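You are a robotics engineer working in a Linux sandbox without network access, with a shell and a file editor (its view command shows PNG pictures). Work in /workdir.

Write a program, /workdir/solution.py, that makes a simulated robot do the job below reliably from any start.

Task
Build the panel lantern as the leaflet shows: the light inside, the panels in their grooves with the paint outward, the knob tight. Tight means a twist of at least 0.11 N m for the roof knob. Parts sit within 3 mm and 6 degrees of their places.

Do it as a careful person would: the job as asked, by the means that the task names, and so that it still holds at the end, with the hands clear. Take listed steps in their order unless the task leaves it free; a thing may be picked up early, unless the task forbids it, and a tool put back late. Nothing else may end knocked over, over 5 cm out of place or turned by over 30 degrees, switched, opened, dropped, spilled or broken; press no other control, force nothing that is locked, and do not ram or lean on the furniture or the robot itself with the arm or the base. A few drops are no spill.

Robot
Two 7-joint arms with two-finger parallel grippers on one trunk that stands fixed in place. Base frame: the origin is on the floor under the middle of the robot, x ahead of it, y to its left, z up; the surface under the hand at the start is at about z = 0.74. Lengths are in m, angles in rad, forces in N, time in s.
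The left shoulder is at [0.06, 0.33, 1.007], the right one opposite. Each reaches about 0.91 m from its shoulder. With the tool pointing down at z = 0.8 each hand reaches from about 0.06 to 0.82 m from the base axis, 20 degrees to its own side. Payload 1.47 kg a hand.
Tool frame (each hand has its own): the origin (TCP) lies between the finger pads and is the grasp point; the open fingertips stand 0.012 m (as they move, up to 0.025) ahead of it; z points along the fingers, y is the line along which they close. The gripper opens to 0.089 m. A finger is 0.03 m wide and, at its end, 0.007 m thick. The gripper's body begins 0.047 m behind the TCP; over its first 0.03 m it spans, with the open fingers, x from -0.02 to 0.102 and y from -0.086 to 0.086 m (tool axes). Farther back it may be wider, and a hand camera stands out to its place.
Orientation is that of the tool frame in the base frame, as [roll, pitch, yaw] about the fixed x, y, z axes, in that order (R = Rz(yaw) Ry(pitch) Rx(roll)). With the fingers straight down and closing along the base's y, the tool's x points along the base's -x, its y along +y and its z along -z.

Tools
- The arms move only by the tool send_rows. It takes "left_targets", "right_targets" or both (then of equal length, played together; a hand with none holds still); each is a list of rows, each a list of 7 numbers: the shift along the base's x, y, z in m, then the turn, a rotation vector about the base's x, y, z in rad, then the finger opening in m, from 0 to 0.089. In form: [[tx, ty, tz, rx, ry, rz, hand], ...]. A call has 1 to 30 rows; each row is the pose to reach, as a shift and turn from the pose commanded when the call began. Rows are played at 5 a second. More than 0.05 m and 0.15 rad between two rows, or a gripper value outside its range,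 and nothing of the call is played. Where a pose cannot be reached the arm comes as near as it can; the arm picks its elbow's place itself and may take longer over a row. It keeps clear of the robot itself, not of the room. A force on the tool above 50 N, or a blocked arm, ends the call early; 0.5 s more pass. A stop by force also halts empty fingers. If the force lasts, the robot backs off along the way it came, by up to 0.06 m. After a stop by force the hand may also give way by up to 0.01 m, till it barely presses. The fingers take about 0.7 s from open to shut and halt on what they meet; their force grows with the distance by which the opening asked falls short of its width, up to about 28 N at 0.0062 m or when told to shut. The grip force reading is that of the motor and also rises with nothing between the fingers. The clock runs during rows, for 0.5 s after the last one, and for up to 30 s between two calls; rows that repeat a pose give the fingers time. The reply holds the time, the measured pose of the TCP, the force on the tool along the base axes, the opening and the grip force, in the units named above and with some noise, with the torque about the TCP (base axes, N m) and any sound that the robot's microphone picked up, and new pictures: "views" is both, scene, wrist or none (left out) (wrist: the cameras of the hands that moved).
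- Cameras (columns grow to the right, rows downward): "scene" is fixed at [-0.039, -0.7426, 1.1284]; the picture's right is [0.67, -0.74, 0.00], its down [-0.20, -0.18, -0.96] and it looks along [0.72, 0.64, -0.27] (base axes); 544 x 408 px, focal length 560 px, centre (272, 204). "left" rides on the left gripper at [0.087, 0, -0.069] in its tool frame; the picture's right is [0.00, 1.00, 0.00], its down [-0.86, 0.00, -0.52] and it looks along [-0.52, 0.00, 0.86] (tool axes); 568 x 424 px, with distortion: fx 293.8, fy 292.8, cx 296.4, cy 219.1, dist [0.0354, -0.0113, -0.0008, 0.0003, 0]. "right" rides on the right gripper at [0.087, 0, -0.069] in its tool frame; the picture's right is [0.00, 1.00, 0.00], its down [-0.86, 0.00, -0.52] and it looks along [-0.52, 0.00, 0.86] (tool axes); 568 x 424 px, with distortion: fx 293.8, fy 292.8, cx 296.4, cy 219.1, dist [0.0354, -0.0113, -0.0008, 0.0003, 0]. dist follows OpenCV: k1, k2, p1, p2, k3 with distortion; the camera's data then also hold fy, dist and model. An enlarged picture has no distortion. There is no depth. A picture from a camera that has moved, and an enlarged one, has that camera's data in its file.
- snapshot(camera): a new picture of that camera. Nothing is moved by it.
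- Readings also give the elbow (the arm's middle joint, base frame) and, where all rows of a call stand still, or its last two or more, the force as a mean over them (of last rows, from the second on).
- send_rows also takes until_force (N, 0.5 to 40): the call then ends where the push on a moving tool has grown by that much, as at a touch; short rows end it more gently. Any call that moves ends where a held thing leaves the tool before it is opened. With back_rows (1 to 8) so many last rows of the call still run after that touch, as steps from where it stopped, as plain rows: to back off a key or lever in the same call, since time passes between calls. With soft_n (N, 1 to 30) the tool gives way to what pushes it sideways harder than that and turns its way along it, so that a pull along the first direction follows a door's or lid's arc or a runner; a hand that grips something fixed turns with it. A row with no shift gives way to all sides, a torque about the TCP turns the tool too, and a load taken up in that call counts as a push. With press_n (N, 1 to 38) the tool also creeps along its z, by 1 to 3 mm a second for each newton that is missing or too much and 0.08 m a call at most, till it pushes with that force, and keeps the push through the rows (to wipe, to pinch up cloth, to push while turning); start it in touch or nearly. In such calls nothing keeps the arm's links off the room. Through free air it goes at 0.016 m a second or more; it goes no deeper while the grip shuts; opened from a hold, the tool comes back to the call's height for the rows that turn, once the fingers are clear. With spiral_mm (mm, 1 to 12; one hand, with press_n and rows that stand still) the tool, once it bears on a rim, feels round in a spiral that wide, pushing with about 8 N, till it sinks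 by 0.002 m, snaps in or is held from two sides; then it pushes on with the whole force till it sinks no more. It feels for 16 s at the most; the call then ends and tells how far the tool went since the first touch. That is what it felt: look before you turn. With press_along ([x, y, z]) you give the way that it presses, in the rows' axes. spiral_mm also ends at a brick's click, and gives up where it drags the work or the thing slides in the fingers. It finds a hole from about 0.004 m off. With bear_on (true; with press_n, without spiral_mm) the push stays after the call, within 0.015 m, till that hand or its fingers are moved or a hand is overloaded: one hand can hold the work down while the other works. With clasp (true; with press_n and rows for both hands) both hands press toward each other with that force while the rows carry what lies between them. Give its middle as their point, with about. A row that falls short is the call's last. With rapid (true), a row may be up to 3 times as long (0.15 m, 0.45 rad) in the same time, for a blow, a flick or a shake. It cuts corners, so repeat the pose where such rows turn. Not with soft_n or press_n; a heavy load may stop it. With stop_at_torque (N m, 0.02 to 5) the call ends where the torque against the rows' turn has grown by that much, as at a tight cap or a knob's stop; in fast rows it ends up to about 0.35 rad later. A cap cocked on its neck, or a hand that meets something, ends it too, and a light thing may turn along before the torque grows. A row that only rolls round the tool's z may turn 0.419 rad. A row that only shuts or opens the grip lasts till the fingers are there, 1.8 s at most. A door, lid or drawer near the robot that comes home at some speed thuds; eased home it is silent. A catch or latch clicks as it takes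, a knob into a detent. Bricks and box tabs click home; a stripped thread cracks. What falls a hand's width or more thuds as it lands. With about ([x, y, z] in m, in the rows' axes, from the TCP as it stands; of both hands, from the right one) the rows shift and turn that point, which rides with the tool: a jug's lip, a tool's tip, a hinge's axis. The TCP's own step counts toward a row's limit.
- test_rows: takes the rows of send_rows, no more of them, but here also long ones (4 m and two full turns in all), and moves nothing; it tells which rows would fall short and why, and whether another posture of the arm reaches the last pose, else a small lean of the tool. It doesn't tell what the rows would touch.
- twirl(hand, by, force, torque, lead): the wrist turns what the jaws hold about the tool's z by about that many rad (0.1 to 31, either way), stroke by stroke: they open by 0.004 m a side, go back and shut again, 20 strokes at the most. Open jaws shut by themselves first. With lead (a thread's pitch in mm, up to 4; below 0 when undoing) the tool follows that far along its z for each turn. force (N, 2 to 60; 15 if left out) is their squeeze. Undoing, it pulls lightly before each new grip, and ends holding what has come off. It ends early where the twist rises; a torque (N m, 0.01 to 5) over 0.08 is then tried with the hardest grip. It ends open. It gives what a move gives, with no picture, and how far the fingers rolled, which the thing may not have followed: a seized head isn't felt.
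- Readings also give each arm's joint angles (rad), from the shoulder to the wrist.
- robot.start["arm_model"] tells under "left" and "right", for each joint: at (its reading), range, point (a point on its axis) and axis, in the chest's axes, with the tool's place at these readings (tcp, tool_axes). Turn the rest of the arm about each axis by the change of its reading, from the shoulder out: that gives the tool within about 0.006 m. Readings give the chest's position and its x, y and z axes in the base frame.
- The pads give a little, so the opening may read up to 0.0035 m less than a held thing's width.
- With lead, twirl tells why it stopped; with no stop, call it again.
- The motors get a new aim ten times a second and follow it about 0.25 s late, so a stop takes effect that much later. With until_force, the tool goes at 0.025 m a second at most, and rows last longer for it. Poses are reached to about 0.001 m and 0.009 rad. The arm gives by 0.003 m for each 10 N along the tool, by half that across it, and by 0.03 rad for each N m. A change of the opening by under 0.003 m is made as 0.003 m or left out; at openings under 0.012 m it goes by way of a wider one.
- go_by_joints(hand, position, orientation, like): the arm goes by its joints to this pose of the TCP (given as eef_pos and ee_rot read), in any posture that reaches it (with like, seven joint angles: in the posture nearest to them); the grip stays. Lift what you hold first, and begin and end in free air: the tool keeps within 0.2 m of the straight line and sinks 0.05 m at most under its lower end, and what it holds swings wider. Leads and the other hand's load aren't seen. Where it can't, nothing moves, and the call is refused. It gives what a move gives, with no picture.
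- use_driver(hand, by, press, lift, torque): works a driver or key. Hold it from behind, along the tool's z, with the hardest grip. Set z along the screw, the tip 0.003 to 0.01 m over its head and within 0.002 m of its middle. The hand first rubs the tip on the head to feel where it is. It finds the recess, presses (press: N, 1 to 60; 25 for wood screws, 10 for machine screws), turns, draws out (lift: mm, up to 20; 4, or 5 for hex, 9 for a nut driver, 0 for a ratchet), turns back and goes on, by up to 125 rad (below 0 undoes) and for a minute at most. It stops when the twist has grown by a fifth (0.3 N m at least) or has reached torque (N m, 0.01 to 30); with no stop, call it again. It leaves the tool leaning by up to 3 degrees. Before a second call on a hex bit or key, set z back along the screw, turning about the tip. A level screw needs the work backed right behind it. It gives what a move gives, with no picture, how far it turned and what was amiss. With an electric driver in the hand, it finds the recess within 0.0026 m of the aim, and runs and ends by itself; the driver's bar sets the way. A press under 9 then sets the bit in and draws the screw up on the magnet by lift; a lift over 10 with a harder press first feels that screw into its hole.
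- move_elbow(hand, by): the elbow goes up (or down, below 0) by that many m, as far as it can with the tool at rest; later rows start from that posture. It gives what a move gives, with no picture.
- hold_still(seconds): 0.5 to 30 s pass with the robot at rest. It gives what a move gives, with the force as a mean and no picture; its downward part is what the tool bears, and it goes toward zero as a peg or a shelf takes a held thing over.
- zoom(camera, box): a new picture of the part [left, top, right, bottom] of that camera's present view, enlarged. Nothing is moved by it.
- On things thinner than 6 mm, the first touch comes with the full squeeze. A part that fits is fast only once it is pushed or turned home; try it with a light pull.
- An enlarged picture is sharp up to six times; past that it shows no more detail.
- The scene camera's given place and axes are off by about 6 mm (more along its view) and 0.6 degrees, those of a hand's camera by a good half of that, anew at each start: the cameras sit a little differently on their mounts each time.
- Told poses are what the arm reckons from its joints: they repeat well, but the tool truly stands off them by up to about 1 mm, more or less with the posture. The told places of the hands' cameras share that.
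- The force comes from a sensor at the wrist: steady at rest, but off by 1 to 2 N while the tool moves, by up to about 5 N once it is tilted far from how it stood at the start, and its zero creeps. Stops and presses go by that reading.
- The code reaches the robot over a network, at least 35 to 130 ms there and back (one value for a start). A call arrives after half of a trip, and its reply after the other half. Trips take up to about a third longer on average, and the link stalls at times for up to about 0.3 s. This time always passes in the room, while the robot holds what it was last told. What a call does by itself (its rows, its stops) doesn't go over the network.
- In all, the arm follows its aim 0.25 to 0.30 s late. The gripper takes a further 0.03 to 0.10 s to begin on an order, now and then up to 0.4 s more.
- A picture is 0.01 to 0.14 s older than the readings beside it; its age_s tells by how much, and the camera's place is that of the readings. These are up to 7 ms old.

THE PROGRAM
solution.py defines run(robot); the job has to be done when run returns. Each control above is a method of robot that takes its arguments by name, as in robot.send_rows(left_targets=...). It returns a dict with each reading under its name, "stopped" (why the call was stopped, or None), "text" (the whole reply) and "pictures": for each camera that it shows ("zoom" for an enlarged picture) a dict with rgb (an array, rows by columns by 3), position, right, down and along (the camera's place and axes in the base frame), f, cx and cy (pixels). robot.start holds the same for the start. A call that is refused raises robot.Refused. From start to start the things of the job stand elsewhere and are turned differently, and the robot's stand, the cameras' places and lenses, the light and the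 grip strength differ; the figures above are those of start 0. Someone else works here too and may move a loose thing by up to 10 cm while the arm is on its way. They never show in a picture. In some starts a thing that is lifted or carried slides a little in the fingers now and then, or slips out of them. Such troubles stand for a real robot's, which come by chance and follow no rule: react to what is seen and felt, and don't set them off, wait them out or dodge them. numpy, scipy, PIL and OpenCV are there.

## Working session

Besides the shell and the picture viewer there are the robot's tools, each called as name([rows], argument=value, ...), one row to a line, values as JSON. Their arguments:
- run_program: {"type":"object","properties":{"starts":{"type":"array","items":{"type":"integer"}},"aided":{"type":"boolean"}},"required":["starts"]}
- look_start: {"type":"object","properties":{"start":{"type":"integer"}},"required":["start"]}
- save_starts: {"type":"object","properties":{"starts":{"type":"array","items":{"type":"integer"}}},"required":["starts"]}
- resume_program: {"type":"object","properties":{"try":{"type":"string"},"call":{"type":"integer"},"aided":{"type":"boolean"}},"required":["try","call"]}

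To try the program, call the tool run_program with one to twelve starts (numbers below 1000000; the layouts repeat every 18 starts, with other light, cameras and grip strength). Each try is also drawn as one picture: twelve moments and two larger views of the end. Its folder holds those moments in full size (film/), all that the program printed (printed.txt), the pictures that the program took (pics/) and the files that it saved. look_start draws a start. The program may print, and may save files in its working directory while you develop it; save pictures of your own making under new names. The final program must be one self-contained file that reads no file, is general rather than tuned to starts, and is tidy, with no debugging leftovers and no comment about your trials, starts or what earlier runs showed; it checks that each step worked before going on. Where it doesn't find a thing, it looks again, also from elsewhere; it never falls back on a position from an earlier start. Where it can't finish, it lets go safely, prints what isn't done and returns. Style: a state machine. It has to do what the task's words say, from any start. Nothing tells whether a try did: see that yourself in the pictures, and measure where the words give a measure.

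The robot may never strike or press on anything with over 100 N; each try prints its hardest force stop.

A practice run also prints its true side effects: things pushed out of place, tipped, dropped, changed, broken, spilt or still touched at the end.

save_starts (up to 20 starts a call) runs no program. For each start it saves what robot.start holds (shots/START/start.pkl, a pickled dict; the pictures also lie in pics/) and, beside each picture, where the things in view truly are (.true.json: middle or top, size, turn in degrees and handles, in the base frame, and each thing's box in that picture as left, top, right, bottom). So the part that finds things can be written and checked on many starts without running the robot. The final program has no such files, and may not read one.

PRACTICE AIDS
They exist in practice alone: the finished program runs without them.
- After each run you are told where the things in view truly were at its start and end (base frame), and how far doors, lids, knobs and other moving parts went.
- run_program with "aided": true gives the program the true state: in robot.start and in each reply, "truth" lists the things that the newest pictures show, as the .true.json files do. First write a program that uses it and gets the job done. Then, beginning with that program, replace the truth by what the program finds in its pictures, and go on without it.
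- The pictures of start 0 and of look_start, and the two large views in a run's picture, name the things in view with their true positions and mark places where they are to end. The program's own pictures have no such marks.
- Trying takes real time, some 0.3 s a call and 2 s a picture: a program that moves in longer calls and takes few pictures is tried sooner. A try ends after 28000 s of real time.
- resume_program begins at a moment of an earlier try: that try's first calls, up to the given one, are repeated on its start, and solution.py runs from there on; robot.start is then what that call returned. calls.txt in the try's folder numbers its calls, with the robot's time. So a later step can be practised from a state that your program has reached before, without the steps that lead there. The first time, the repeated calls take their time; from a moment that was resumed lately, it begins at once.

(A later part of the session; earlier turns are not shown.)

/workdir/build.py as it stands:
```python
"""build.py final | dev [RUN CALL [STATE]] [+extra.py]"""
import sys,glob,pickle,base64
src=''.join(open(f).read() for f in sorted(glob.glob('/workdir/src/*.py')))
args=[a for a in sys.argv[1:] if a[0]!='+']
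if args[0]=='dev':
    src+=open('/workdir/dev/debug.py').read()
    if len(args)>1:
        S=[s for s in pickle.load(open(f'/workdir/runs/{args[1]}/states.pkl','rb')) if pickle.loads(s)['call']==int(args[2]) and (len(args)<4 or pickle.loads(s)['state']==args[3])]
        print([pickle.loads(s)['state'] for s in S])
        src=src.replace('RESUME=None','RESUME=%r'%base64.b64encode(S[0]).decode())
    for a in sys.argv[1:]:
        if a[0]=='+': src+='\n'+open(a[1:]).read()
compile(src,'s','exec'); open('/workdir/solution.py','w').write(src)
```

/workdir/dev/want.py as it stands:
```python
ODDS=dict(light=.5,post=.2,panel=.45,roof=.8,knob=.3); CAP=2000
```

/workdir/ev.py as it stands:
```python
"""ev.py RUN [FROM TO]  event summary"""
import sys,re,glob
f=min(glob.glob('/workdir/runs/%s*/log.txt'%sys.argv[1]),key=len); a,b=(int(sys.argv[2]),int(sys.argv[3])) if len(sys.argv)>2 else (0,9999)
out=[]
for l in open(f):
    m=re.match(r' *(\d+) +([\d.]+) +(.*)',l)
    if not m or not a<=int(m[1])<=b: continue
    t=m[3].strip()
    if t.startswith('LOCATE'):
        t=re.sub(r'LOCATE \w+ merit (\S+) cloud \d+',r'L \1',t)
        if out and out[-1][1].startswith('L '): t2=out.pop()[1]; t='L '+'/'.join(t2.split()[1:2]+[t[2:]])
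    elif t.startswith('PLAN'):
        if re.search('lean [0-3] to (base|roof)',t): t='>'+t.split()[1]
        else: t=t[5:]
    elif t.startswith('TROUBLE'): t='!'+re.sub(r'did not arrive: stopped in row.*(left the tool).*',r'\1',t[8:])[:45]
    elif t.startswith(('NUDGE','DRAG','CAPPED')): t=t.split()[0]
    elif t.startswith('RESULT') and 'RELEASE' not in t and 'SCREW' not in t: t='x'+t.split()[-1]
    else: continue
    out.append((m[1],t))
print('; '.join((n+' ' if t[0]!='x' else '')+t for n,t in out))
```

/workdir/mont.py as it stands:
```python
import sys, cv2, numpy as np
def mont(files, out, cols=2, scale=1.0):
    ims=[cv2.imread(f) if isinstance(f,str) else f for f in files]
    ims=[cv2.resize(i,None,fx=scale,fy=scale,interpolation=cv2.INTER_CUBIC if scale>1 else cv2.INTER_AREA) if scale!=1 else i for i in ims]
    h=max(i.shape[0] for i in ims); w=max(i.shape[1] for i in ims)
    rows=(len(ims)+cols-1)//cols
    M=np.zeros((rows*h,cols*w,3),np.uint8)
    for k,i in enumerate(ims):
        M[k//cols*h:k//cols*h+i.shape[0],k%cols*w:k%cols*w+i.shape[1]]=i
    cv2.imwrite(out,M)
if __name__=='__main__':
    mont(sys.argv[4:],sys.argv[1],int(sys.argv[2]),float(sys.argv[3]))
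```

```bash
cd /workdir && ls runs/028_start10/ov_7[89]* runs/028_start10/ov_80*| tr '\n' ' '; python3 mont.py /tmp/m.png 2 0.5 runs/028_start10/ov_783.jpg runs/028_start10/ov_785.jpg runs/028_start10/ov_793.jpg runs/028_start10/ov_795.jpg; grep -i "side\|drop\|floor" runs/028_start10/printed.txt | head -5
```

```text
runs/028_start10/ov_783.jpg runs/028_start10/ov_785.jpg runs/028_start10/ov_795.jpg runs/028_start10/ov_797.jpg runs/028_start10/ov_799.jpg runs/028_start10/ov_805.jpg runs/028_start10/ov_807.jpg runs/028_start10/ov_809.jpg ALIGN: forced drop
ALIGN: forced drop
ALIGN: forced drop
ALIGN: forced drop
ALIGN: forced drop[ WARN:0@0.034] global loadsave.cpp:275 findDecoder imread_('runs/028_start10/ov_793.jpg'): can't open/read file: check file path/integrity
Traceback (most recent call last):
  File "/workdir/mont.py", line 12, in <module>
    mont(sys.argv[4:],sys.argv[1],int(sys.argv[2]),float(sys.argv[3]))
    ~~~~^^^^^^^^^^^^^^^^^^^^^^^^^^^^^^^^^^^^^^^^^^^^^^^^^^^^^^^^^^^^^^
  File "/workdir/mont.py", line 4, in mont
    ims=[cv2.resize(i,None,fx=scale,fy=scale,interpolation=cv2.INTER_CUBIC if scale>1 else cv2.INTER_AREA) if scale!=1 else i for i in ims]
         ~~~~~~~~~~^^^^^^^^^^^^^^^^^^^^^^^^^^^^^^^^^^^^^^^^^^^^^^^^^^^^^^^^^^^^^^^^^^^^^^^^^^^^^^^^^^^^^^^
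cv2.error: OpenCV(4.12.0) /io/opencv/modules/imgproc/src/resize.cpp:4208: error: (-215:Assertion failed) !ssize.empty() in function 'resize'
```

View /tmp/m.png

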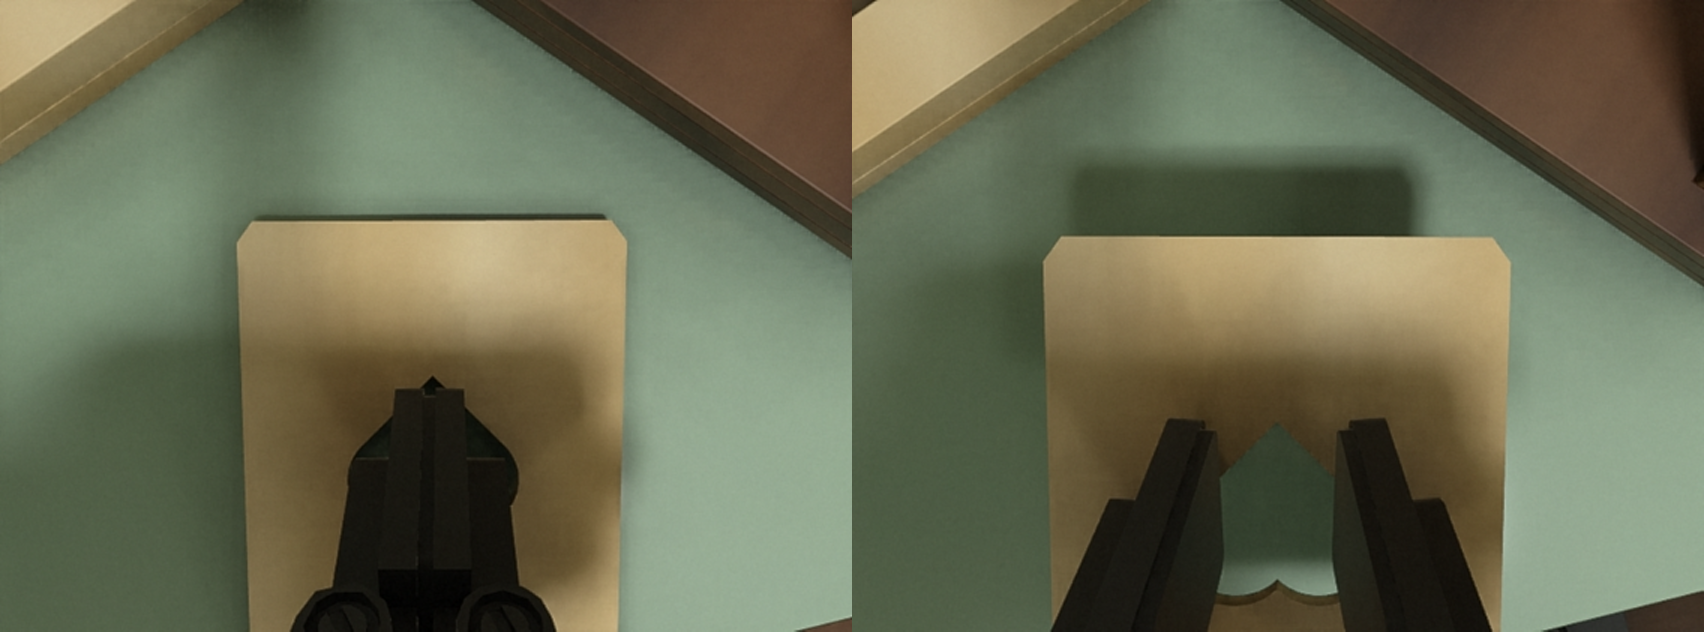

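```bash
cd /workdir && python3 mont.py /tmp/m.png 2 0.5 runs/028_start10/ov_783.jpg runs/028_start10/ov_785.jpg runs/028_start10/ov_795.jpg runs/028_start10/ov_805.jpg
```

```text
(no output)
```

View /tmp/m.png

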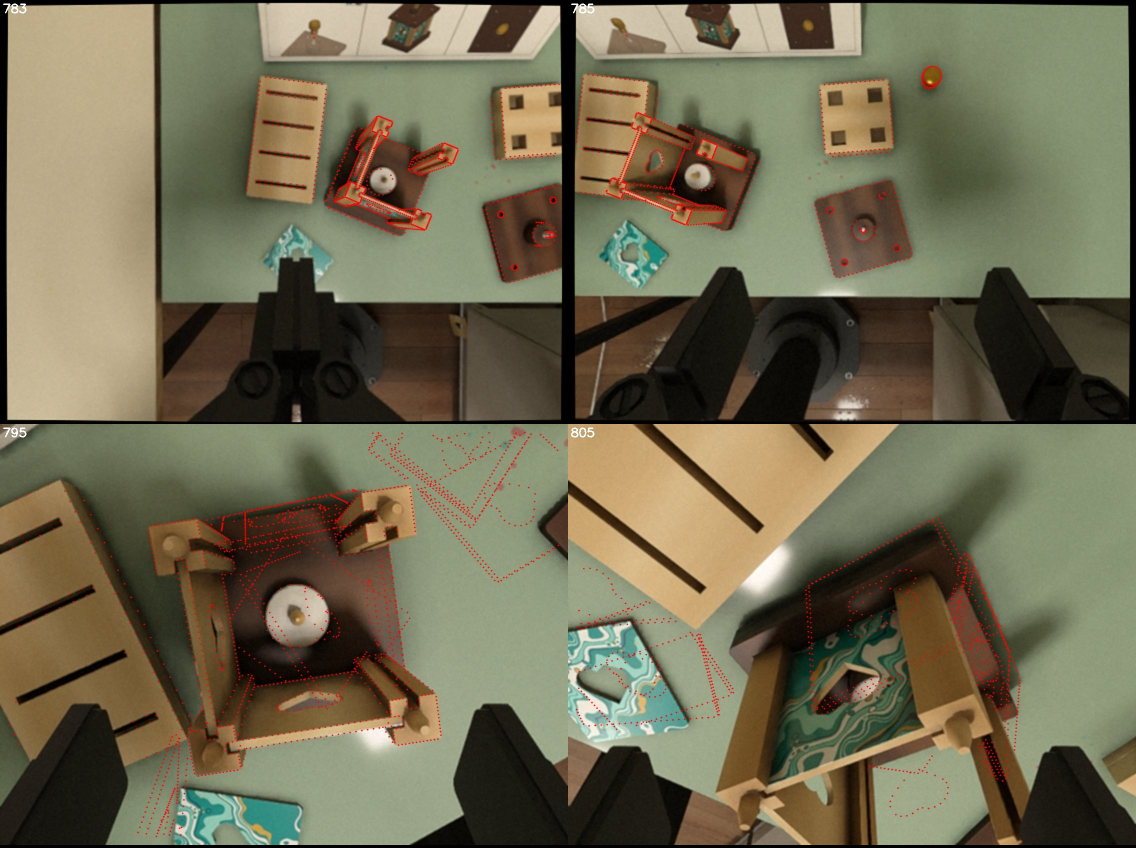

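```bash
cd /workdir && echo "ODDS=dict(light=.25,post=.25,panel=.4,roof=.5,knob=.3); CAP=2200" > dev/want.py && python3 build.py dev +dev/drop.py +dev/want.py
```

```text
(no output)
```

run_program(starts=[108,109,110,111,112,113,114,115,116,117,118,119], aided=true)

```text
start 108: the program ran to its end; ended at 2265 s after 1085 calls; force stops 0; side effects: none; picture: runs/032_start108/film.png
truly, at the start (base frame, m): lantern base middle [0.704, -0.036, 0.751], turned 178.0 degrees; battery tea light middle [0.614, 0.244, 0.758], turned 39.0 degrees; grooved post middle [0.673, -0.194, 0.806], turned -82.0 degrees; grooved post middle [0.681, -0.253, 0.806], turned 98.0 degrees; grooved post middle [0.733, -0.186, 0.806], turned 8.0 degrees; grooved post middle [0.741, -0.245, 0.806], turned -172.0 degrees; poured panel middle [0.537, 0.118, 0.792], turned -81.0 degrees; poured panel middle [0.584, 0.126, 0.792], turned -81.0 degrees; poured panel middle [0.626, 0.133, 0.792], turned -81.0 degrees; poured panel middle [0.673, 0.14, 0.792], turned -81.0 degrees; lantern roof middle [0.657, -0.386, 0.76], turned 26.0 degrees; roof knob middle [0.549, -0.041, 0.754], turned -74.0 degrees; slotted block middle [0.605, 0.129, 0.751], turned -81.0 degrees
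truly, at the end (base frame, m): lantern base middle [0.588, -0.018, 0.751], turned 177.0 degrees; battery tea light middle [0.587, -0.019, 0.774], turned 42.0 degrees; grooved post middle [0.547, 0.027, 0.806], turned -93.0 degrees; grooved post middle [0.634, 0.022, 0.806], turned 175.0 degrees; grooved post middle [0.63, -0.064, 0.806], turned 87.0 degrees; grooved post middle [0.543, -0.059, 0.806], turned -3.0 degrees; poured panel middle [0.59, 0.025, 0.806], turned 177.0 degrees; poured panel middle [0.545, -0.015, 0.806], turned -92.0 degrees; poured panel middle [0.589, -0.017, 0.79], turned -11.0 degrees; poured panel middle [0.586, -0.062, 0.806], turned -3.0 degrees; lantern roof middle [0.657, -0.386, 0.76], turned 26.0 degrees; roof knob middle [0.46, -0.021, 0.754], turned -74.0 degrees
ALIGN: forced drop
ALIGN: forced drop
ALIGN: forced drop
ALIGN: the base is not where it was
CHOOSE: the panel is not where it was
NUDGE: there is no way to take the panel
CHOOSE: the panel is not where it was
NUDGE: there is no way to take the panel
NUDGE: there is no way to take the panel
CHOOSE: the panel is not where it was
NUDGE: there is no way to take the panel
NUDGE: there is no way to take the panel
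Not done: panel 4, the roof, the knob.

start 109: the program ran to its end; ended at 1879 s after 706 calls; force stops 0; side effects: none; picture: runs/032_start109/film.png
truly, at the start (base frame, m): lantern base middle [0.645, -0.109, 0.751], turned 6.0 degrees; battery tea light middle [0.755, 0.22, 0.758], turned 136.0 degrees; grooved post middle [0.673, -0.253, 0.806], turned -84.0 degrees; grooved post middle [0.679, -0.313, 0.806], turned 96.0 degrees; grooved post middle [0.733, -0.247, 0.806], turned 6.0 degrees; grooved post middle [0.739, -0.307, 0.806], turned -174.0 degrees; poured panel middle [0.541, 0.066, 0.792], turned -83.0 degrees; poured panel middle [0.588, 0.072, 0.792], turned -83.0 degrees; poured panel middle [0.63, 0.077, 0.792], turned -83.0 degrees; poured panel middle [0.677, 0.083, 0.792], turned -83.0 degrees; lantern roof middle [0.556, -0.303, 0.76], turned -7.0 degrees; roof knob middle [0.699, -0.471, 0.754], turned -43.0 degrees; slotted block middle [0.609, 0.075, 0.751], turned -83.0 degrees; drying rack middle [-0.01, -0.748, 0.879], turned 180.0 degrees
truly, at the end (base frame, m): lantern base middle [0.572, -0.067, 0.751], turned 21.0 degrees; battery tea light middle [0.572, -0.066, 0.774], turned 105.0 degrees; grooved post middle [0.701, -0.25, 0.807], turned -84.0 degrees; grooved post middle [0.597, -0.011, 0.806], turned -159.0 degrees; grooved post middle [0.74, -0.246, 0.807], turned 6.0 degrees; grooved post middle [0.516, -0.042, 0.806], turned -69.0 degrees; poured panel middle [0.541, 0.066, 0.792], turned -83.0 degrees; poured panel middle [0.588, 0.072, 0.792], turned -83.0 degrees; poured panel middle [0.63, 0.077, 0.792], turned -83.0 degrees; poured panel middle [0.677, 0.083, 0.792], turned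 -83.0 degrees; lantern roof middle [0.556, -0.303, 0.76], turned -7.0 degrees; roof knob middle [0.699, -0.471, 0.754], turned -43.0 degrees
ALIGN: the left hand did not arrive: stopped in row 1 (left hand): the held thing left the tool; the commanded pose is now the measured one
ALIGN: forced drop
CHOOSE: the grooves of a post are not seen
CHOOSE: the post is not where it was
NUDGE: there is no way to take the post
NUDGE: there is no way to take the post
NUDGE: there is no way to take the post
NUDGE: there is no way to take the post
NUDGE: there is no way to take the post
NUDGE: there is no way to take the post
NUDGE: there is no way to take the post
NUDGE: there is no way to take the post
NUDGE: there is no way to take the post
NUDGE: there is no way to take the post
Not done: post 3, post 4, panel 1, panel 2, panel 3, panel 4, the roof, the knob.

start 110: the program ran to its end; ended at 1095 s after 558 calls; force stops 0; side effects: none; picture: runs/032_start110/film.png
truly, at the start (base frame, m): lantern base middle [0.643, -0.03, 0.751], turned -66.0 degrees; battery tea light middle [0.625, 0.255, 0.758], turned 122.0 degrees; grooved post middle [0.663, -0.207, 0.806], turned -91.0 degrees; grooved post middle [0.662, -0.267, 0.806], turned 89.0 degrees; grooved post middle [0.723, -0.208, 0.806], turned -1.0 degrees; grooved post middle [0.722, -0.268, 0.806], turned 179.0 degrees; poured panel middle [0.564, 0.13, 0.792], turned -94.0 degrees; poured panel middle [0.611, 0.127, 0.792], turned -94.0 degrees; poured panel middle [0.654, 0.124, 0.792], turned -94.0 degrees; poured panel middle [0.701, 0.121, 0.792], turned -94.0 degrees; lantern roof middle [0.552, -0.272, 0.76], turned 88.0 degrees; roof knob middle [0.632, -0.414, 0.754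], turned 172.0 degrees; slotted block middle [0.632, 0.125, 0.751], turned -94.0 degrees; post block middle [0.692, -0.238, 0.752], turned -91.0 degrees
truly, at the end (base frame, m): lantern base middle [0.595, -0.028, 0.751], turned -74.0 degrees; battery tea light middle [0.594, -0.028, 0.774], turned 78.0 degrees; grooved post middle [0.541, 0.002, 0.806], turned -73.0 degrees; grooved post middle [0.624, 0.025, 0.806], turned -164.0 degrees; grooved post middle [0.648, -0.057, 0.806], turned 106.0 degrees; grooved post middle [0.565, -0.081, 0.806], turned 17.0 degrees; poured panel middle [0.583, 0.014, 0.806], turned -164.0 degrees; poured panel middle [0.553, -0.04, 0.806], turned -73.0 degrees; poured panel middle [0.607, -0.069, 0.806], turned 16.0 degrees; poured panel middle [0.636, -0.016, 0.806], turned 107.0 degrees; lantern roof middle [0.595, -0.028, 0.872], turned 107.0 degrees; roof knob middle [0.595, -0.028, 0.895], turned -171.0 degrees
ALIGN: forced drop
ALIGN: forced drop
The lantern is built.

start 111: the program ran to its end; ended at 1705 s after 802 calls; force stops 0; side effects: none; picture: runs/032_start111/film.png
truly, at the start (base frame, m): lantern base middle [0.574, -0.025, 0.751], turned 171.0 degrees; battery tea light middle [0.723, 0.277, 0.758], turned 86.0 degrees; grooved post middle [0.633, -0.183, 0.806], turned -90.0 degrees; grooved post middle [0.633, -0.243, 0.806], turned 90.0 degrees; grooved post middle [0.693, -0.183, 0.806], turned 0.0 degrees; grooved post middle [0.693, -0.243, 0.806], turned -180.0 degrees; poured panel middle [0.499, 0.188, 0.792], turned -102.0 degrees; poured panel middle [0.545, 0.178, 0.792], turned -102.0 degrees; poured panel middle [0.587, 0.169, 0.792], turned -102.0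 degrees; poured panel middle [0.633, 0.16, 0.792], turned -102.0 degrees; lantern roof middle [0.565, -0.362, 0.76], turned -14.0 degrees; roof knob middle [0.729, -0.324, 0.754], turned 134.0 degrees; slotted block middle [0.566, 0.174, 0.751], turned -102.0 degrees
truly, at the end (base frame, m): lantern base middle [0.574, -0.025, 0.751], turned 165.0 degrees; battery tea light middle [0.573, -0.025, 0.774], turned 102.0 degrees; grooved post middle [0.544, 0.028, 0.806], turned -105.0 degrees; grooved post middle [0.627, 0.004, 0.806], turned 165.0 degrees; grooved post middle [0.604, -0.079, 0.806], turned 75.0 degrees; grooved post middle [0.521, -0.055, 0.806], turned -15.0 degrees; poured panel middle [0.586, 0.016, 0.806], turned 164.0 degrees; poured panel middle [0.533, -0.013, 0.806], turned -106.0 degrees; poured panel middle [0.563, -0.067, 0.806], turned -16.0 degrees; poured panel middle [0.616, -0.037, 0.806], turned 74.0 degrees; lantern roof middle [0.575, -0.025, 0.872], turned -15.0 degrees; roof knob middle [0.575, -0.025, 0.895], turned 149.0 degrees
PICK: the light is not where it was
ALIGN: forced drop
ALIGN: the right hand did not arrive: stopped in row 22 (right hand): the held thing left the tool; the commanded pose is now the measured one
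ALIGN: the right hand lost what it held
ALIGN: forced drop
ALIGN: forced drop
ALIGN: forced drop
ALIGN: forced drop
The lantern is built.

start 112: the program ran to its end; ended at 1279 s after 593 calls; force stops 0; side effects: none; picture: runs/032_start112/film.png
truly, at the start (base frame, m): lantern base middle [0.698, -0.075, 0.751], turned -70.0 degrees; battery tea light middle [0.524, 0.0, 0.758], turned 5.0 degrees; grooved post middle [0.706, -0.298, 0.806], turned -87.0 degrees; grooved post middle [0.709, -0.358, 0.806], turned 93.0 degrees; grooved post middle [0.766, -0.295, 0.806], turned 3.0 degrees; grooved post middle [0.769, -0.354, 0.806], turned -177.0 degrees; poured panel middle [0.635, 0.147, 0.792], turned -103.0 degrees; poured panel middle [0.681, 0.137, 0.792], turned -103.0 degrees; poured panel middle [0.722, 0.127, 0.792], turned -103.0 degrees; poured panel middle [0.768, 0.117, 0.792], turned -103.0 degrees; lantern roof middle [0.586, -0.309, 0.76], turned -87.0 degrees; roof knob middle [0.502, -0.149, 0.754], turned 77.0 degrees; slotted block middle [0.701, 0.132, 0.751], turned -103.0 degrees
truly, at the end (base frame, m): lantern base middle [0.606, -0.015, 0.751], turned -69.0 degrees; battery tea light middle [0.606, -0.015, 0.774], turned -5.0 degrees; grooved post middle [0.631, 0.04, 0.806], turned -159.0 degrees; grooved post middle [0.551, 0.01, 0.806], turned -70.0 degrees; grooved post middle [0.581, -0.071, 0.806], turned 21.0 degrees; grooved post middle [0.662, -0.041, 0.806], turned 111.0 degrees; poured panel middle [0.592, 0.025, 0.806], turned -160.0 degrees; poured panel middle [0.566, -0.03, 0.806], turned -69.0 degrees; poured panel middle [0.622, -0.055, 0.806], turned 20.0 degrees; poured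 panel middle [0.647, 0.0, 0.806], turned 111.0 degrees; lantern roof middle [0.606, -0.016, 0.872], turned -70.0 degrees; roof knob middle [0.606, -0.016, 0.895], turned 97.0 degrees
ALIGN: forced drop
ALIGN: forced drop
ALIGN: forced drop
The lantern is built.

start 113: the program ran to its end; ended at 2221 s after 1023 calls; force stops 0; side effects: none; picture: runs/032_start113/film.png
truly, at the start (base frame, m): lantern base middle [0.601, -0.025, 0.751], turned 39.0 degrees; battery tea light middle [0.747, 0.016, 0.758], turned -132.0 degrees; grooved post middle [0.657, -0.255, 0.806], turned -83.0 degrees; grooved post middle [0.664, -0.314, 0.806], turned 97.0 degrees; grooved post middle [0.717, -0.248, 0.806], turned 7.0 degrees; grooved post middle [0.724, -0.307, 0.806], turned -173.0 degrees; poured panel middle [0.557, 0.193, 0.792], turned -97.0 degrees; poured panel middle [0.604, 0.187, 0.792], turned -97.0 degrees; poured panel middle [0.646, 0.182, 0.792], turned -97.0 degrees; poured panel middle [0.693, 0.176, 0.792], turned -97.0 degrees; lantern roof middle [0.524, -0.356, 0.76], turned 118.0 degrees; roof knob middle [0.557, -0.204, 0.754], turned -72.0 degrees; slotted block middle [0.625, 0.185, 0.751], turned -97.0 degrees; post block middle [0.69, -0.281, 0.752], turned -83.0 degrees; lantern leaflet middle [0.894, 0.012, 0.873], turned -88.0 degrees
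truly, at the end (base frame, m): lantern base middle [0.593, -0.023, 0.751], turned 31.0 degrees; battery tea light middle [0.593, -0.023, 0.774], turned 62.0 degrees; grooved post middle [0.609, 0.036, 0.806], turned -149.0 degrees; grooved post middle [0.535, -0.008, 0.806], turned -59.0 degrees; grooved post middle [0.578, -0.082, 0.806], turned 31.0 degrees; grooved post middle [0.652, -0.038, 0.806], turned 121.0 degrees; poured panel middle [0.572, 0.014, 0.806], turned -150.0 degrees; poured panel middle [0.556, -0.045, 0.806], turned -60.0 degrees; poured panel middle [0.615, -0.061, 0.806], turned 30.0 degrees; poured panel middle [0.631, -0.002, 0.806], turned 120.0 degrees; lantern roof middle [0.593, -0.023, 0.872], turned 121.0 degrees; roof knob middle [0.593, -0.023, 0.895], turned 95.0 degrees
ALIGN: the right hand lost what it held
ALIGN: forced drop
ALIGN: forced drop
ALIGN: forced drop
CHOOSE: the post is not where it was
CHOOSE: the post is not where it was
ALIGN: forced drop
ALIGN: the left hand did not arrive: stopped in row 8 (left hand): the held thing left the tool; the commanded pose is now the measured one
ALIGN: forced drop
PICK: the right hand did not arrive: stopped in row 4 (right hand): the held thing left the tool; the commanded pose is now the measured one
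The lantern is built.

start 114: the program ran to its end; ended at 1404 s after 671 calls; force stops 0; side effects: none; picture: runs/032_start114/film.png
truly, at the start (base frame, m): lantern base middle [0.605, -0.035, 0.751], turned -99.0 degrees; battery tea light middle [0.466, 0.024, 0.758], turned -72.0 degrees; grooved post middle [0.699, -0.201, 0.806], turned -109.0 degrees; grooved post middle [0.679, -0.258, 0.806], turned 71.0 degrees; grooved post middle [0.755, -0.22, 0.806], turned -19.0 degrees; grooved post middle [0.736, -0.277, 0.806], turned 161.0 degrees; poured panel middle [0.527, 0.148, 0.792], turned -72.0 degrees; poured panel middle [0.572, 0.163, 0.792], turned -72.0 degrees; poured panel middle [0.613, 0.176, 0.792], turned -72.0 degrees; poured panel middle [0.657, 0.191, 0.792], turned -72.0 degrees; lantern roof middle [0.546, -0.288, 0.76], turned 62.0 degrees; roof knob middle [0.721, -0.083, 0.754], turned -58.0 degrees; slotted block middle [0.592, 0.169, 0.751], turned -72.0 degrees; post block middle [0.717, -0.239, 0.752], turned -109.0 degrees
truly, at the end (base frame, m): lantern base middle [0.587, -0.021, 0.751], turned -99.0 degrees; battery tea light middle [0.588, -0.022, 0.774], turned -82.0 degrees; grooved post middle [0.552, 0.028, 0.806], turned -99.0 degrees; grooved post middle [0.637, 0.015, 0.806], turned 171.0 degrees; grooved post middle [0.623, -0.07, 0.806], turned 81.0 degrees; grooved post middle [0.538, -0.057, 0.806], turned -8.0 degrees; poured panel middle [0.595, 0.021, 0.806], turned 171.0 degrees; poured panel middle [0.545, -0.015, 0.806], turned -99.0 degrees; poured panel middle [0.582, -0.063, 0.806], turned -9.0 degrees; lantern roof middle [0.587, -0.022, 0.872], turned 81.0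 degrees; roof knob middle [0.694, -0.013, 0.754], turned 61.0 degrees
ALIGN: forced drop
ALIGN: forced drop
ALIGN: forced drop
NUDGE: there is no way to take the knob
NUDGE: there is no way to take the knob
NUDGE: there is no way to take the knob
NUDGE: there is no way to take the knob
NUDGE: there is no way to take the knob
NUDGE: there is no way to take the knob
NUDGE: there is no way to take the knob
NUDGE: there is no way to take the knob
NUDGE: there is no way to take the knob
Not done: the knob.

start 115: the program ran to its end; ended at 1045 s after 581 calls; force stops 0; side effects: none; picture: runs/032_start115/film.png
truly, at the start (base frame, m): lantern base middle [0.681, -0.02, 0.751], turned 11.0 degrees; battery tea light middle [0.507, 0.06, 0.758], turned 95.0 degrees; grooved post middle [0.673, -0.191, 0.806], turned -90.0 degrees; grooved post middle [0.673, -0.251, 0.806], turned 90.0 degrees; grooved post middle [0.733, -0.19, 0.806], turned 0.0 degrees; grooved post middle [0.733, -0.25, 0.806], turned -180.0 degrees; poured panel middle [0.549, 0.215, 0.792], turned -118.0 degrees; poured panel middle [0.591, 0.193, 0.792], turned -118.0 degrees; poured panel middle [0.629, 0.174, 0.792], turned -118.0 degrees; poured panel middle [0.671, 0.152, 0.792], turned -118.0 degrees; lantern roof middle [0.527, -0.326, 0.76], turned 132.0 degrees; roof knob middle [0.603, -0.155, 0.754], turned -156.0 degrees; slotted block middle [0.61, 0.183, 0.751], turned -118.0 degrees
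truly, at the end (base frame, m): lantern base middle [0.612, -0.008, 0.751], turned 19.0 degrees; battery tea light middle [0.611, -0.007, 0.774], turned 84.0 degrees; grooved post middle [0.558, 0.019, 0.806], turned -71.0 degrees; grooved post middle [0.639, 0.046, 0.806], turned -161.0 degrees; grooved post middle [0.666, -0.035, 0.806], turned 109.0 degrees; grooved post middle [0.585, -0.062, 0.806], turned 19.0 degrees; poured panel middle [0.598, 0.033, 0.806], turned -162.0 degrees; poured panel middle [0.571, -0.022, 0.806], turned -71.0 degrees; poured panel middle [0.626, -0.049, 0.806], turned 19.0 degrees; poured panel middle [0.653, 0.005, 0.806], turned 109.0 degrees; lantern roof middle [0.612, -0.008, 0.872], turned 109.0 degrees; roof knob middle [0.612, -0.008, 0.895], turned -107.0 degrees
ALIGN: forced drop
The lantern is built.

start 116: the program ran to its end; ended at 1638 s after 895 calls; force stops 0; side effects: none; picture: runs/032_start116/film.png
truly, at the start (base frame, m): lantern base middle [0.664, -0.064, 0.751], turned 115.0 degrees; battery tea light middle [0.5, -0.096, 0.758], turned -17.0 degrees; grooved post middle [0.675, -0.222, 0.806], turned -86.0 degrees; grooved post middle [0.679, -0.282, 0.806], turned 94.0 degrees; grooved post middle [0.735, -0.218, 0.806], turned 4.0 degrees; grooved post middle [0.739, -0.278, 0.806], turned -176.0 degrees; poured panel middle [0.572, 0.19, 0.792], turned -120.0 degrees; poured panel middle [0.613, 0.167, 0.792], turned -120.0 degrees; poured panel middle [0.65, 0.145, 0.792], turned -120.0 degrees; poured panel middle [0.691, 0.122, 0.792], turned -120.0 degrees; lantern roof middle [0.548, -0.361, 0.76], turned -119.0 degrees; roof knob middle [0.816, -0.411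, 0.754], turned 58.0 degrees; slotted block middle [0.632, 0.156, 0.751], turned -120.0 degrees; drying rack middle [-0.06, -0.698, 0.879], turned 180.0 degrees
truly, at the end (base frame, m): lantern base middle [0.603, -0.015, 0.751], turned 114.0 degrees; grooved post middle [0.546, 0.007, 0.806], turned -66.0 degrees; grooved post middle [0.625, 0.043, 0.806], turned -156.0 degrees; grooved post middle [0.66, -0.036, 0.806], turned 114.0 degrees; grooved post middle [0.581, -0.072, 0.806], turned 24.0 degrees; poured panel middle [0.585, 0.025, 0.806], turned -156.0 degrees; poured panel middle [0.563, -0.033, 0.806], turned -66.0 degrees; poured panel middle [0.622, -0.054, 0.806], turned 24.0 degrees; poured panel middle [0.643, 0.002, 0.806], turned 114.0 degrees; lantern roof middle [0.603, -0.014, 0.872], turned -66.0 degrees; roof knob middle [0.681, -0.38, 0.754], turned 86.0 degrees
ALIGN: forced drop
Not done: the knob.

start 117: the program ran to its end; ended at 1822 s after 882 calls; force stops 0; side effects: none; picture: runs/032_start117/film.png
truly, at the start (base frame, m): lantern base middle [0.629, -0.02, 0.751], turned -168.0 degrees; battery tea light middle [0.479, 0.265, 0.758], turned -89.0 degrees; grooved post middle [0.608, -0.225, 0.806], turned -79.0 degrees; grooved post middle [0.619, -0.284, 0.806], turned 101.0 degrees; grooved post middle [0.667, -0.214, 0.806], turned 11.0 degrees; grooved post middle [0.678, -0.273, 0.806], turned -169.0 degrees; poured panel middle [0.576, 0.14, 0.792], turned -67.0 degrees; poured panel middle [0.62, 0.158, 0.792], turned -67.0 degrees; poured panel middle [0.659, 0.175, 0.792], turned -67.0 degrees; poured panel middle [0.703, 0.193, 0.792], turned -67.0 degrees; lantern roof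 middle [0.489, -0.316, 0.76], turned 93.0 degrees; roof knob middle [0.663, -0.399, 0.754], turned -88.0 degrees; slotted block middle [0.64, 0.166, 0.751], turned -67.0 degrees
truly, at the end (base frame, m): lantern base middle [0.61, -0.009, 0.751], turned -163.0 degrees; battery tea light middle [0.609, -0.009, 0.774], turned -132.0 degrees; grooved post middle [0.639, 0.044, 0.806], turned -163.0 degrees; grooved post middle [0.556, 0.019, 0.806], turned -73.0 degrees; grooved post middle [0.581, -0.063, 0.806], turned 17.0 degrees; grooved post middle [0.664, -0.038, 0.806], turned 107.0 degrees; poured panel middle [0.598, 0.032, 0.806], turned -163.0 degrees; poured panel middle [0.544, 0.08, 0.755], turned -70.0 degrees; poured panel middle [0.568, -0.023, 0.806], turned -73.0 degrees; poured panel middle [0.725, 0.003, 0.742], turned 38.0 degrees; lantern roof middle [0.489, -0.316, 0.76], turned 93.0 degrees; roof knob middle [0.663, -0.399, 0.754], turned -88.0 degrees
ALIGN: forced drop
ALIGN: forced drop
Not done: panel 3, panel 4, the roof, the knob.

start 118: the program ran to its end; ended at 1500 s after 720 calls; force stops 0; side effects: none; picture: runs/032_start118/film.png
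truly, at the start (base frame, m): lantern base middle [0.652, -0.023, 0.751], turned -109.0 degrees; battery tea light middle [0.478, 0.125, 0.758], turned -147.0 degrees; grooved post middle [0.66, -0.208, 0.806], turned -85.0 degrees; grooved post middle [0.665, -0.268, 0.806], turned 95.0 degrees; grooved post middle [0.72, -0.203, 0.806], turned 5.0 degrees; grooved post middle [0.725, -0.263, 0.806], turned -175.0 degrees; poured panel middle [0.595, 0.15, 0.792], turned -98.0 degrees; poured panel middle [0.642, 0.143, 0.792], turned -98.0 degrees; poured panel middle [0.685, 0.137, 0.792], turned -98.0 degrees; poured panel middle [0.731, 0.13, 0.792], turned -98.0 degrees; lantern roof middle [0.521, -0.246, 0.76], turned 16.0 degrees; roof knob middle [0.753, -0.35, 0.754], turned 25.0 degrees; slotted block middle [0.663, 0.14, 0.751], turned -98.0 degrees
truly, at the end (base frame, m): lantern base middle [0.598, 0.004, 0.751], turned -120.0 degrees; battery tea light middle [0.597, 0.004, 0.774], turned -148.0 degrees; grooved post middle [0.583, 0.063, 0.806], turned -120.0 degrees; grooved post middle [0.657, 0.02, 0.806], turned 150.0 degrees; grooved post middle [0.614, -0.055, 0.806], turned 60.0 degrees; grooved post middle [0.54, -0.012, 0.806], turned -30.0 degrees; poured panel middle [0.62, 0.041, 0.806], turned 150.0 degrees; poured panel middle [0.561, 0.026, 0.806], turned -121.0 degrees; poured panel middle [0.576, -0.033, 0.806], turned -31.0 degrees; poured panel middle [0.635, -0.018, 0.806], turned 59.0 degrees; lantern roof middle [0.598, 0.004, 0.872], turned 60.0 degrees; roof knob middle [0.598, 0.004, 0.895], turned 56.0 degrees
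ALIGN: forced drop
HAND_OVER: the right hand did not arrive: stopped in row 19 (right hand): the held thing left the tool; the commanded pose is now the measured one
PICK: the left hand did not arrive: stopped in row 4 (left hand): the held thing left the tool; the commanded pose is now the measured one
ALIGN: forced drop
The lantern is built.

start 119: the program ran to its end; ended at 1008 s after 533 calls; force stops 0; side effects: none; picture: runs/032_start119/film.png
truly, at the start (base frame, m): lantern base middle [0.55, 0.006, 0.751], turned -79.0 degrees; battery tea light middle [0.59, 0.259, 0.758], turned 178.0 degrees; grooved post middle [0.657, -0.17, 0.806], turned -88.0 degrees; grooved post middle [0.659, -0.23, 0.806], turned 92.0 degrees; grooved post middle [0.717, -0.168, 0.806], turned 2.0 degrees; grooved post middle [0.719, -0.228, 0.806], turned -178.0 degrees; poured panel middle [0.504, 0.166, 0.792], turned -94.0 degrees; poured panel middle [0.551, 0.163, 0.792], turned -94.0 degrees; poured panel middle [0.593, 0.16, 0.792], turned -94.0 degrees; poured panel middle [0.641, 0.157, 0.792], turned -94.0 degrees; lantern roof middle [0.571, -0.391, 0.76], turned 5.0 degrees; roof knob middle [0.658, -0.093, 0.754], turned 75.0 degrees; slotted block middle [0.572, 0.162, 0.751], turned -94.0 degrees
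truly, at the end (base frame, m): lantern base middle [0.55, 0.007, 0.751], turned -85.0 degrees; battery tea light middle [0.549, 0.007, 0.774], turned 124.0 degrees; grooved post middle [0.503, 0.046, 0.806], turned -85.0 degrees; grooved post middle [0.589, 0.053, 0.806], turned -175.0 degrees; grooved post middle [0.596, -0.033, 0.806], turned 95.0 degrees; grooved post middle [0.51, -0.04, 0.806], turned 5.0 degrees; poured panel middle [0.546, 0.05, 0.806], turned -176.0 degrees; poured panel middle [0.507, 0.004, 0.806], turned -86.0 degrees; poured panel middle [0.552, -0.036, 0.806], turned 4.0 degrees; poured panel middle [0.592, 0.01, 0.806], turned 94.0 degrees; lantern roof middle [0.55, 0.006, 0.872], turned 4.0 degrees; roof knob middle [0.55, 0.006, 0.895], turned 109.0 degrees
ALIGN: forced drop
ALIGN: forced drop
The lantern is built.
```

```bash
cd /workdir; for s in 109 114 116 117; do echo "== $s"; python3 ev.py 032_start$s | cut -c1-1500; done
```

```text
== 109
28 DRAG; 40 >light; 47 !the left hand left the tool; 76 L 0.70/0.75 mid 680 220 759 lean 2 T 0.1 0.4 -1.2 y-0 t0; 78 >light; 101 >post; 135 L 0.42/0.72 mid 694 -251 797 lean 146 T 6.8 0.8 9.7 y-89 t34; 138 >post; 185 !the grooves of a post are not seen; 193 !the post is not where it was; 258 L 0.20/0.40/0.43/0.22/0.63/0.69 mid 740 -246 807 lean 9 T 0.5 -0.4 0.5 y0 t9; 263 >post; 314 NUDGE; 314 !there is no way to take the post; 349 L 0.15/0.57/0.65 mid 740 -246 807 lean 9 T 0.4 0.4 0.4 y0 t9; 351 NUDGE; 351 !there is no way to take the post; 416 L 0.24/0.39/0.41/0.26/0.62/0.67 mid 740 -246 806 lean 8 T 0.5 -0.4 0.7 y0 t9; 418 NUDGE; 418 !there is no way to take the post; 453 L 0.23/0.60/0.63 mid 738 -246 798 lean 171 T 2.2 0.4 9.0 y-90 t9; 453 NUDGE; 453 !there is no way to take the post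; 518 L 0.20/0.39/0.38/0.44/0.62/0.67 mid 740 -246 807 lean 9 T 0.5 -0.4 0.5 y0 t9; 520 NUDGE; 520 !there is no way to take the post; 555 L 0.18/0.58/0.70 mid 740 -246 806 lean 9 T 0.3 0.2 0.6 y0 t9; 557 NUDGE; 557 !there is no way to take the post; 592 L 0.22/0.48/0.63 mid 740 -246 807 lean 8 T 0.5 0.4 0.4 y-0 t9; 594 NUDGE; 594 !there is no way to take the post; 629 L 0.22/0.43/0.67 mid 740 -246 807 lean 8 T 0.3 0.3 0.4 y-0 t9; 631 NUDGE; 631 !there is no way to take the post; 666 L 0.18/0.40/0.66 mid 740 -246 807 lean 8 T 0.4 0.2 0.5 y0 t9; 668 NUDGE; 668 !there is no way to take the post; 703 L 0.16/0.59/0.68 mid 740 -246 807 lean 9 T 0.3 0.3 0.5 y0 t9; 705 NUDGE; 705 !there is no way to t
== 114
28 DRAG; 40 >light; 64 >post; 94 >post; x11.5; 142 >post; 165 >post; 189 >panel; 221 >panel; 262 >panel; 299 L 0.22/0.83 mid 578 -49 806 lean 3 T -0.2 0.5 -0.1 y-180 t3; 301 >panel; 329 >panel; 376 L 0.69/0.66/0.63 mid 743 102 742 lean 90 T -0.3 1.6 -0.4 y1 t90; 378 panel lean 90 to hand right then base w 75 ov 26; 412 >roof; 430 >knob; 464 L 0.66/0.73 mid 694 -14 756 lean 180 T -0.4 0.6 -0.8 y0 t180; 464 NUDGE; 464 !there is no way to take the knob; 492 L 0.68/0.76 mid 694 -13 756 lean 180 T -0.2 0.3 -0.6 y-0 t180; 492 NUDGE; 492 !there is no way to take the knob; 517 L 0.66/0.74 mid 694 -13 756 lean 180 T -0.2 0.4 -0.7 y0 t180; 517 NUDGE; 517 !there is no way to take the knob; 542 L 0.71/0.76 mid 694 -14 756 lean 180 T -0.3 0.5 -0.7 y-0 t180; 542 NUDGE; 542 !there is no way to take the knob; 567 L 0.70/0.75 mid 694 -14 756 lean 180 T -0.4 0.6 -0.7 y-0 t180; 567 NUDGE; 567 !there is no way to take the knob; 595 L 0.70/0.78 mid 694 -13 756 lean 180 T -0.2 0.4 -0.8 y-0 t180; 595 NUDGE; 595 !there is no way to take the knob; 620 L 0.72/0.77 mid 694 -13 756 lean 180 T -0.2 0.4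 -0.6 y0 t180; 620 NUDGE; 620 !there is no way to take the knob; 645 L 0.71/0.76 mid 694 -13 756 lean 180 T -0.3 0.4 -1.4 y-0 t180; 645 NUDGE; 645 !there is no way to take the knob; 670 L 0.69/0.76 mid 694 -14 756 lean 180 T -0.4 0.5 -0.7 y0 t180; 670 NUDGE; 670 !there is no way to take the knob
== 116
28 DRAG; 39 >light; 60 >post; x14.4; 117 >post; x11.7; 155 >post; x12.3; x13.3; 219 >post; 244 >panel; 282 >panel; 305 >panel; 327 >panel; 354 >roof; 372 knob lean 0 to table lean 0 w 28 ov 11; 390 >knob; 424 L 0.49/0.72 mid 702 -332 753 lean 73 T -0.1 0.5 -0.2 y0 t73; 424 knob lean 73 to table lean 90 w 28 ov 11; 468 L 0.58/0.59/0.64 mid 681 -376 754 lean 90 T -0.4 1.0 -0.2 y0 t90; 468 knob lean 90 to table lean 90 w 28 ov 11; 510 L 0.52/0.62/0.64 mid 680 -379 755 lean 91 T -0.7 1.0 -0.5 y0 t90; 510 knob lean 91 to table lean 90 w 28 ov 11; 554 L 0.57/0.59/0.61 mid 680 -381 754 lean 91 T -0.4 0.8 -0.5 y0 t90; 554 knob lean 91 to table lean 90 w 28 ov 11; 596 L 0.56/0.61/0.63 mid 680 -379 755 lean 92 T -0.8 0.4 -0.6 y-0 t90; 596 knob lean 92 to table lean 90 w 28 ov 11; 640 L 0.54/0.63/0.65 mid 681 -379 754 lean 92 T -0.1 0.4 -0.1 y-0 t90; 640 knob lean 92 to table lean 90 w 28 ov 11; 682 L 0.53/0.61/0.60 mid 679 -380 754 lean 93 T -0.2 0.7 -0.3 y0 t90; 682 knob lean 93 to table lean 90 w 28 ov 11; 724 L 0.52/0.61/0.60 mid 680 -380 754 lean 92 T -0.2 1.2 -0.3 y-0 t90; 724 knob lean 92 to table lean 90 w 28 ov 11; 766 L 0.51/0.60/0.62 mid 680 -380 754 lean 90 T -0.2 0.8 0.2 y0 t90; 766 knob lean 90 to table lean 90 w 28 ov 11; 808 L 0.53/0.62/0.65 mid 680 -380 754 lean 91 T -0.2 1.0 0.1 y0 t90; 808 knob lean 91 to table lean 90 w 28 ov 11; 850 L 0.51/0.61/0.65 mid 680 -380 754 lean 91 T -0.4 0.4 -0.1 y0 t90; 850 knob lean 91 to table lean 90 w 28 ov 11; 894 L 0.50/0.60/0.63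 mi
== 117
28 DRAG; 40 >light; 64 >post; 109 >post; 143 >post; x12.6; 198 >post; 224 >panel; 253 >panel; 290 L 0.23/0.82 mid 544 77 755 lean 105 T -0.0 -0.1 0.2 y180 t106; 295 >panel; 329 >panel; 373 L 0.29/0.63/0.66 mid 726 3 742 lean 90 T -0.6 0.1 -0.4 y180 t90; 377 NUDGE; 415 L 0.73/0.80 mid 545 77 755 lean 106 T -0.7 -0.4 -0.1 y180 t106; 419 NUDGE; 457 L 0.64/0.80 mid 544 78 755 lean 106 T 0.1 -0.6 0.2 y0 t106; 461 NUDGE; 499 L 0.75/0.83 mid 544 78 755 lean 106 T -0.3 -0.7 0.1 y-180 t106; 503 NUDGE; 541 L 0.74/0.83 mid 544 78 755 lean 106 T -0.4 -0.8 0.1 y-180 t106; 545 NUDGE; 583 L 0.29/0.73 mid 544 78 755 lean 106 T -0.9 -0.3 0.4 y-1 t106; 587 NUDGE; 625 L 0.80/0.83 mid 544 79 755 lean 106 T 0.0 -0.5 0.3 y-1 t106; 629 NUDGE; 667 L 0.20/0.78 mid 544 79 755 lean 106 T -0.4 -0.7 0.4 y0 t106; 671 NUDGE; 709 L 0.79/0.84 mid 544 79 755 lean 106 T -0.7 0.2 -0.6 y-0 t106; 713 NUDGE; 751 L 0.85/0.86 mid 544 79 755 lean 106 T -0.8 0.0 0.3 y-0 t106; 755 NUDGE; 793 L 0.80/0.80 mid 544 79 755 lean 106 T 0.1 -0.4 0.5 y179 t106; 797 NUDGE; 835 L 0.83/0.87 mid 544 80 755 lean 106 T -0.2 0.2 0.0 y0 t106; 839 NUDGE; 877 L 0.76/0.82 mid 544 80 754 lean 106 T 0.1 -0.1 0.6 y-0 t106
```

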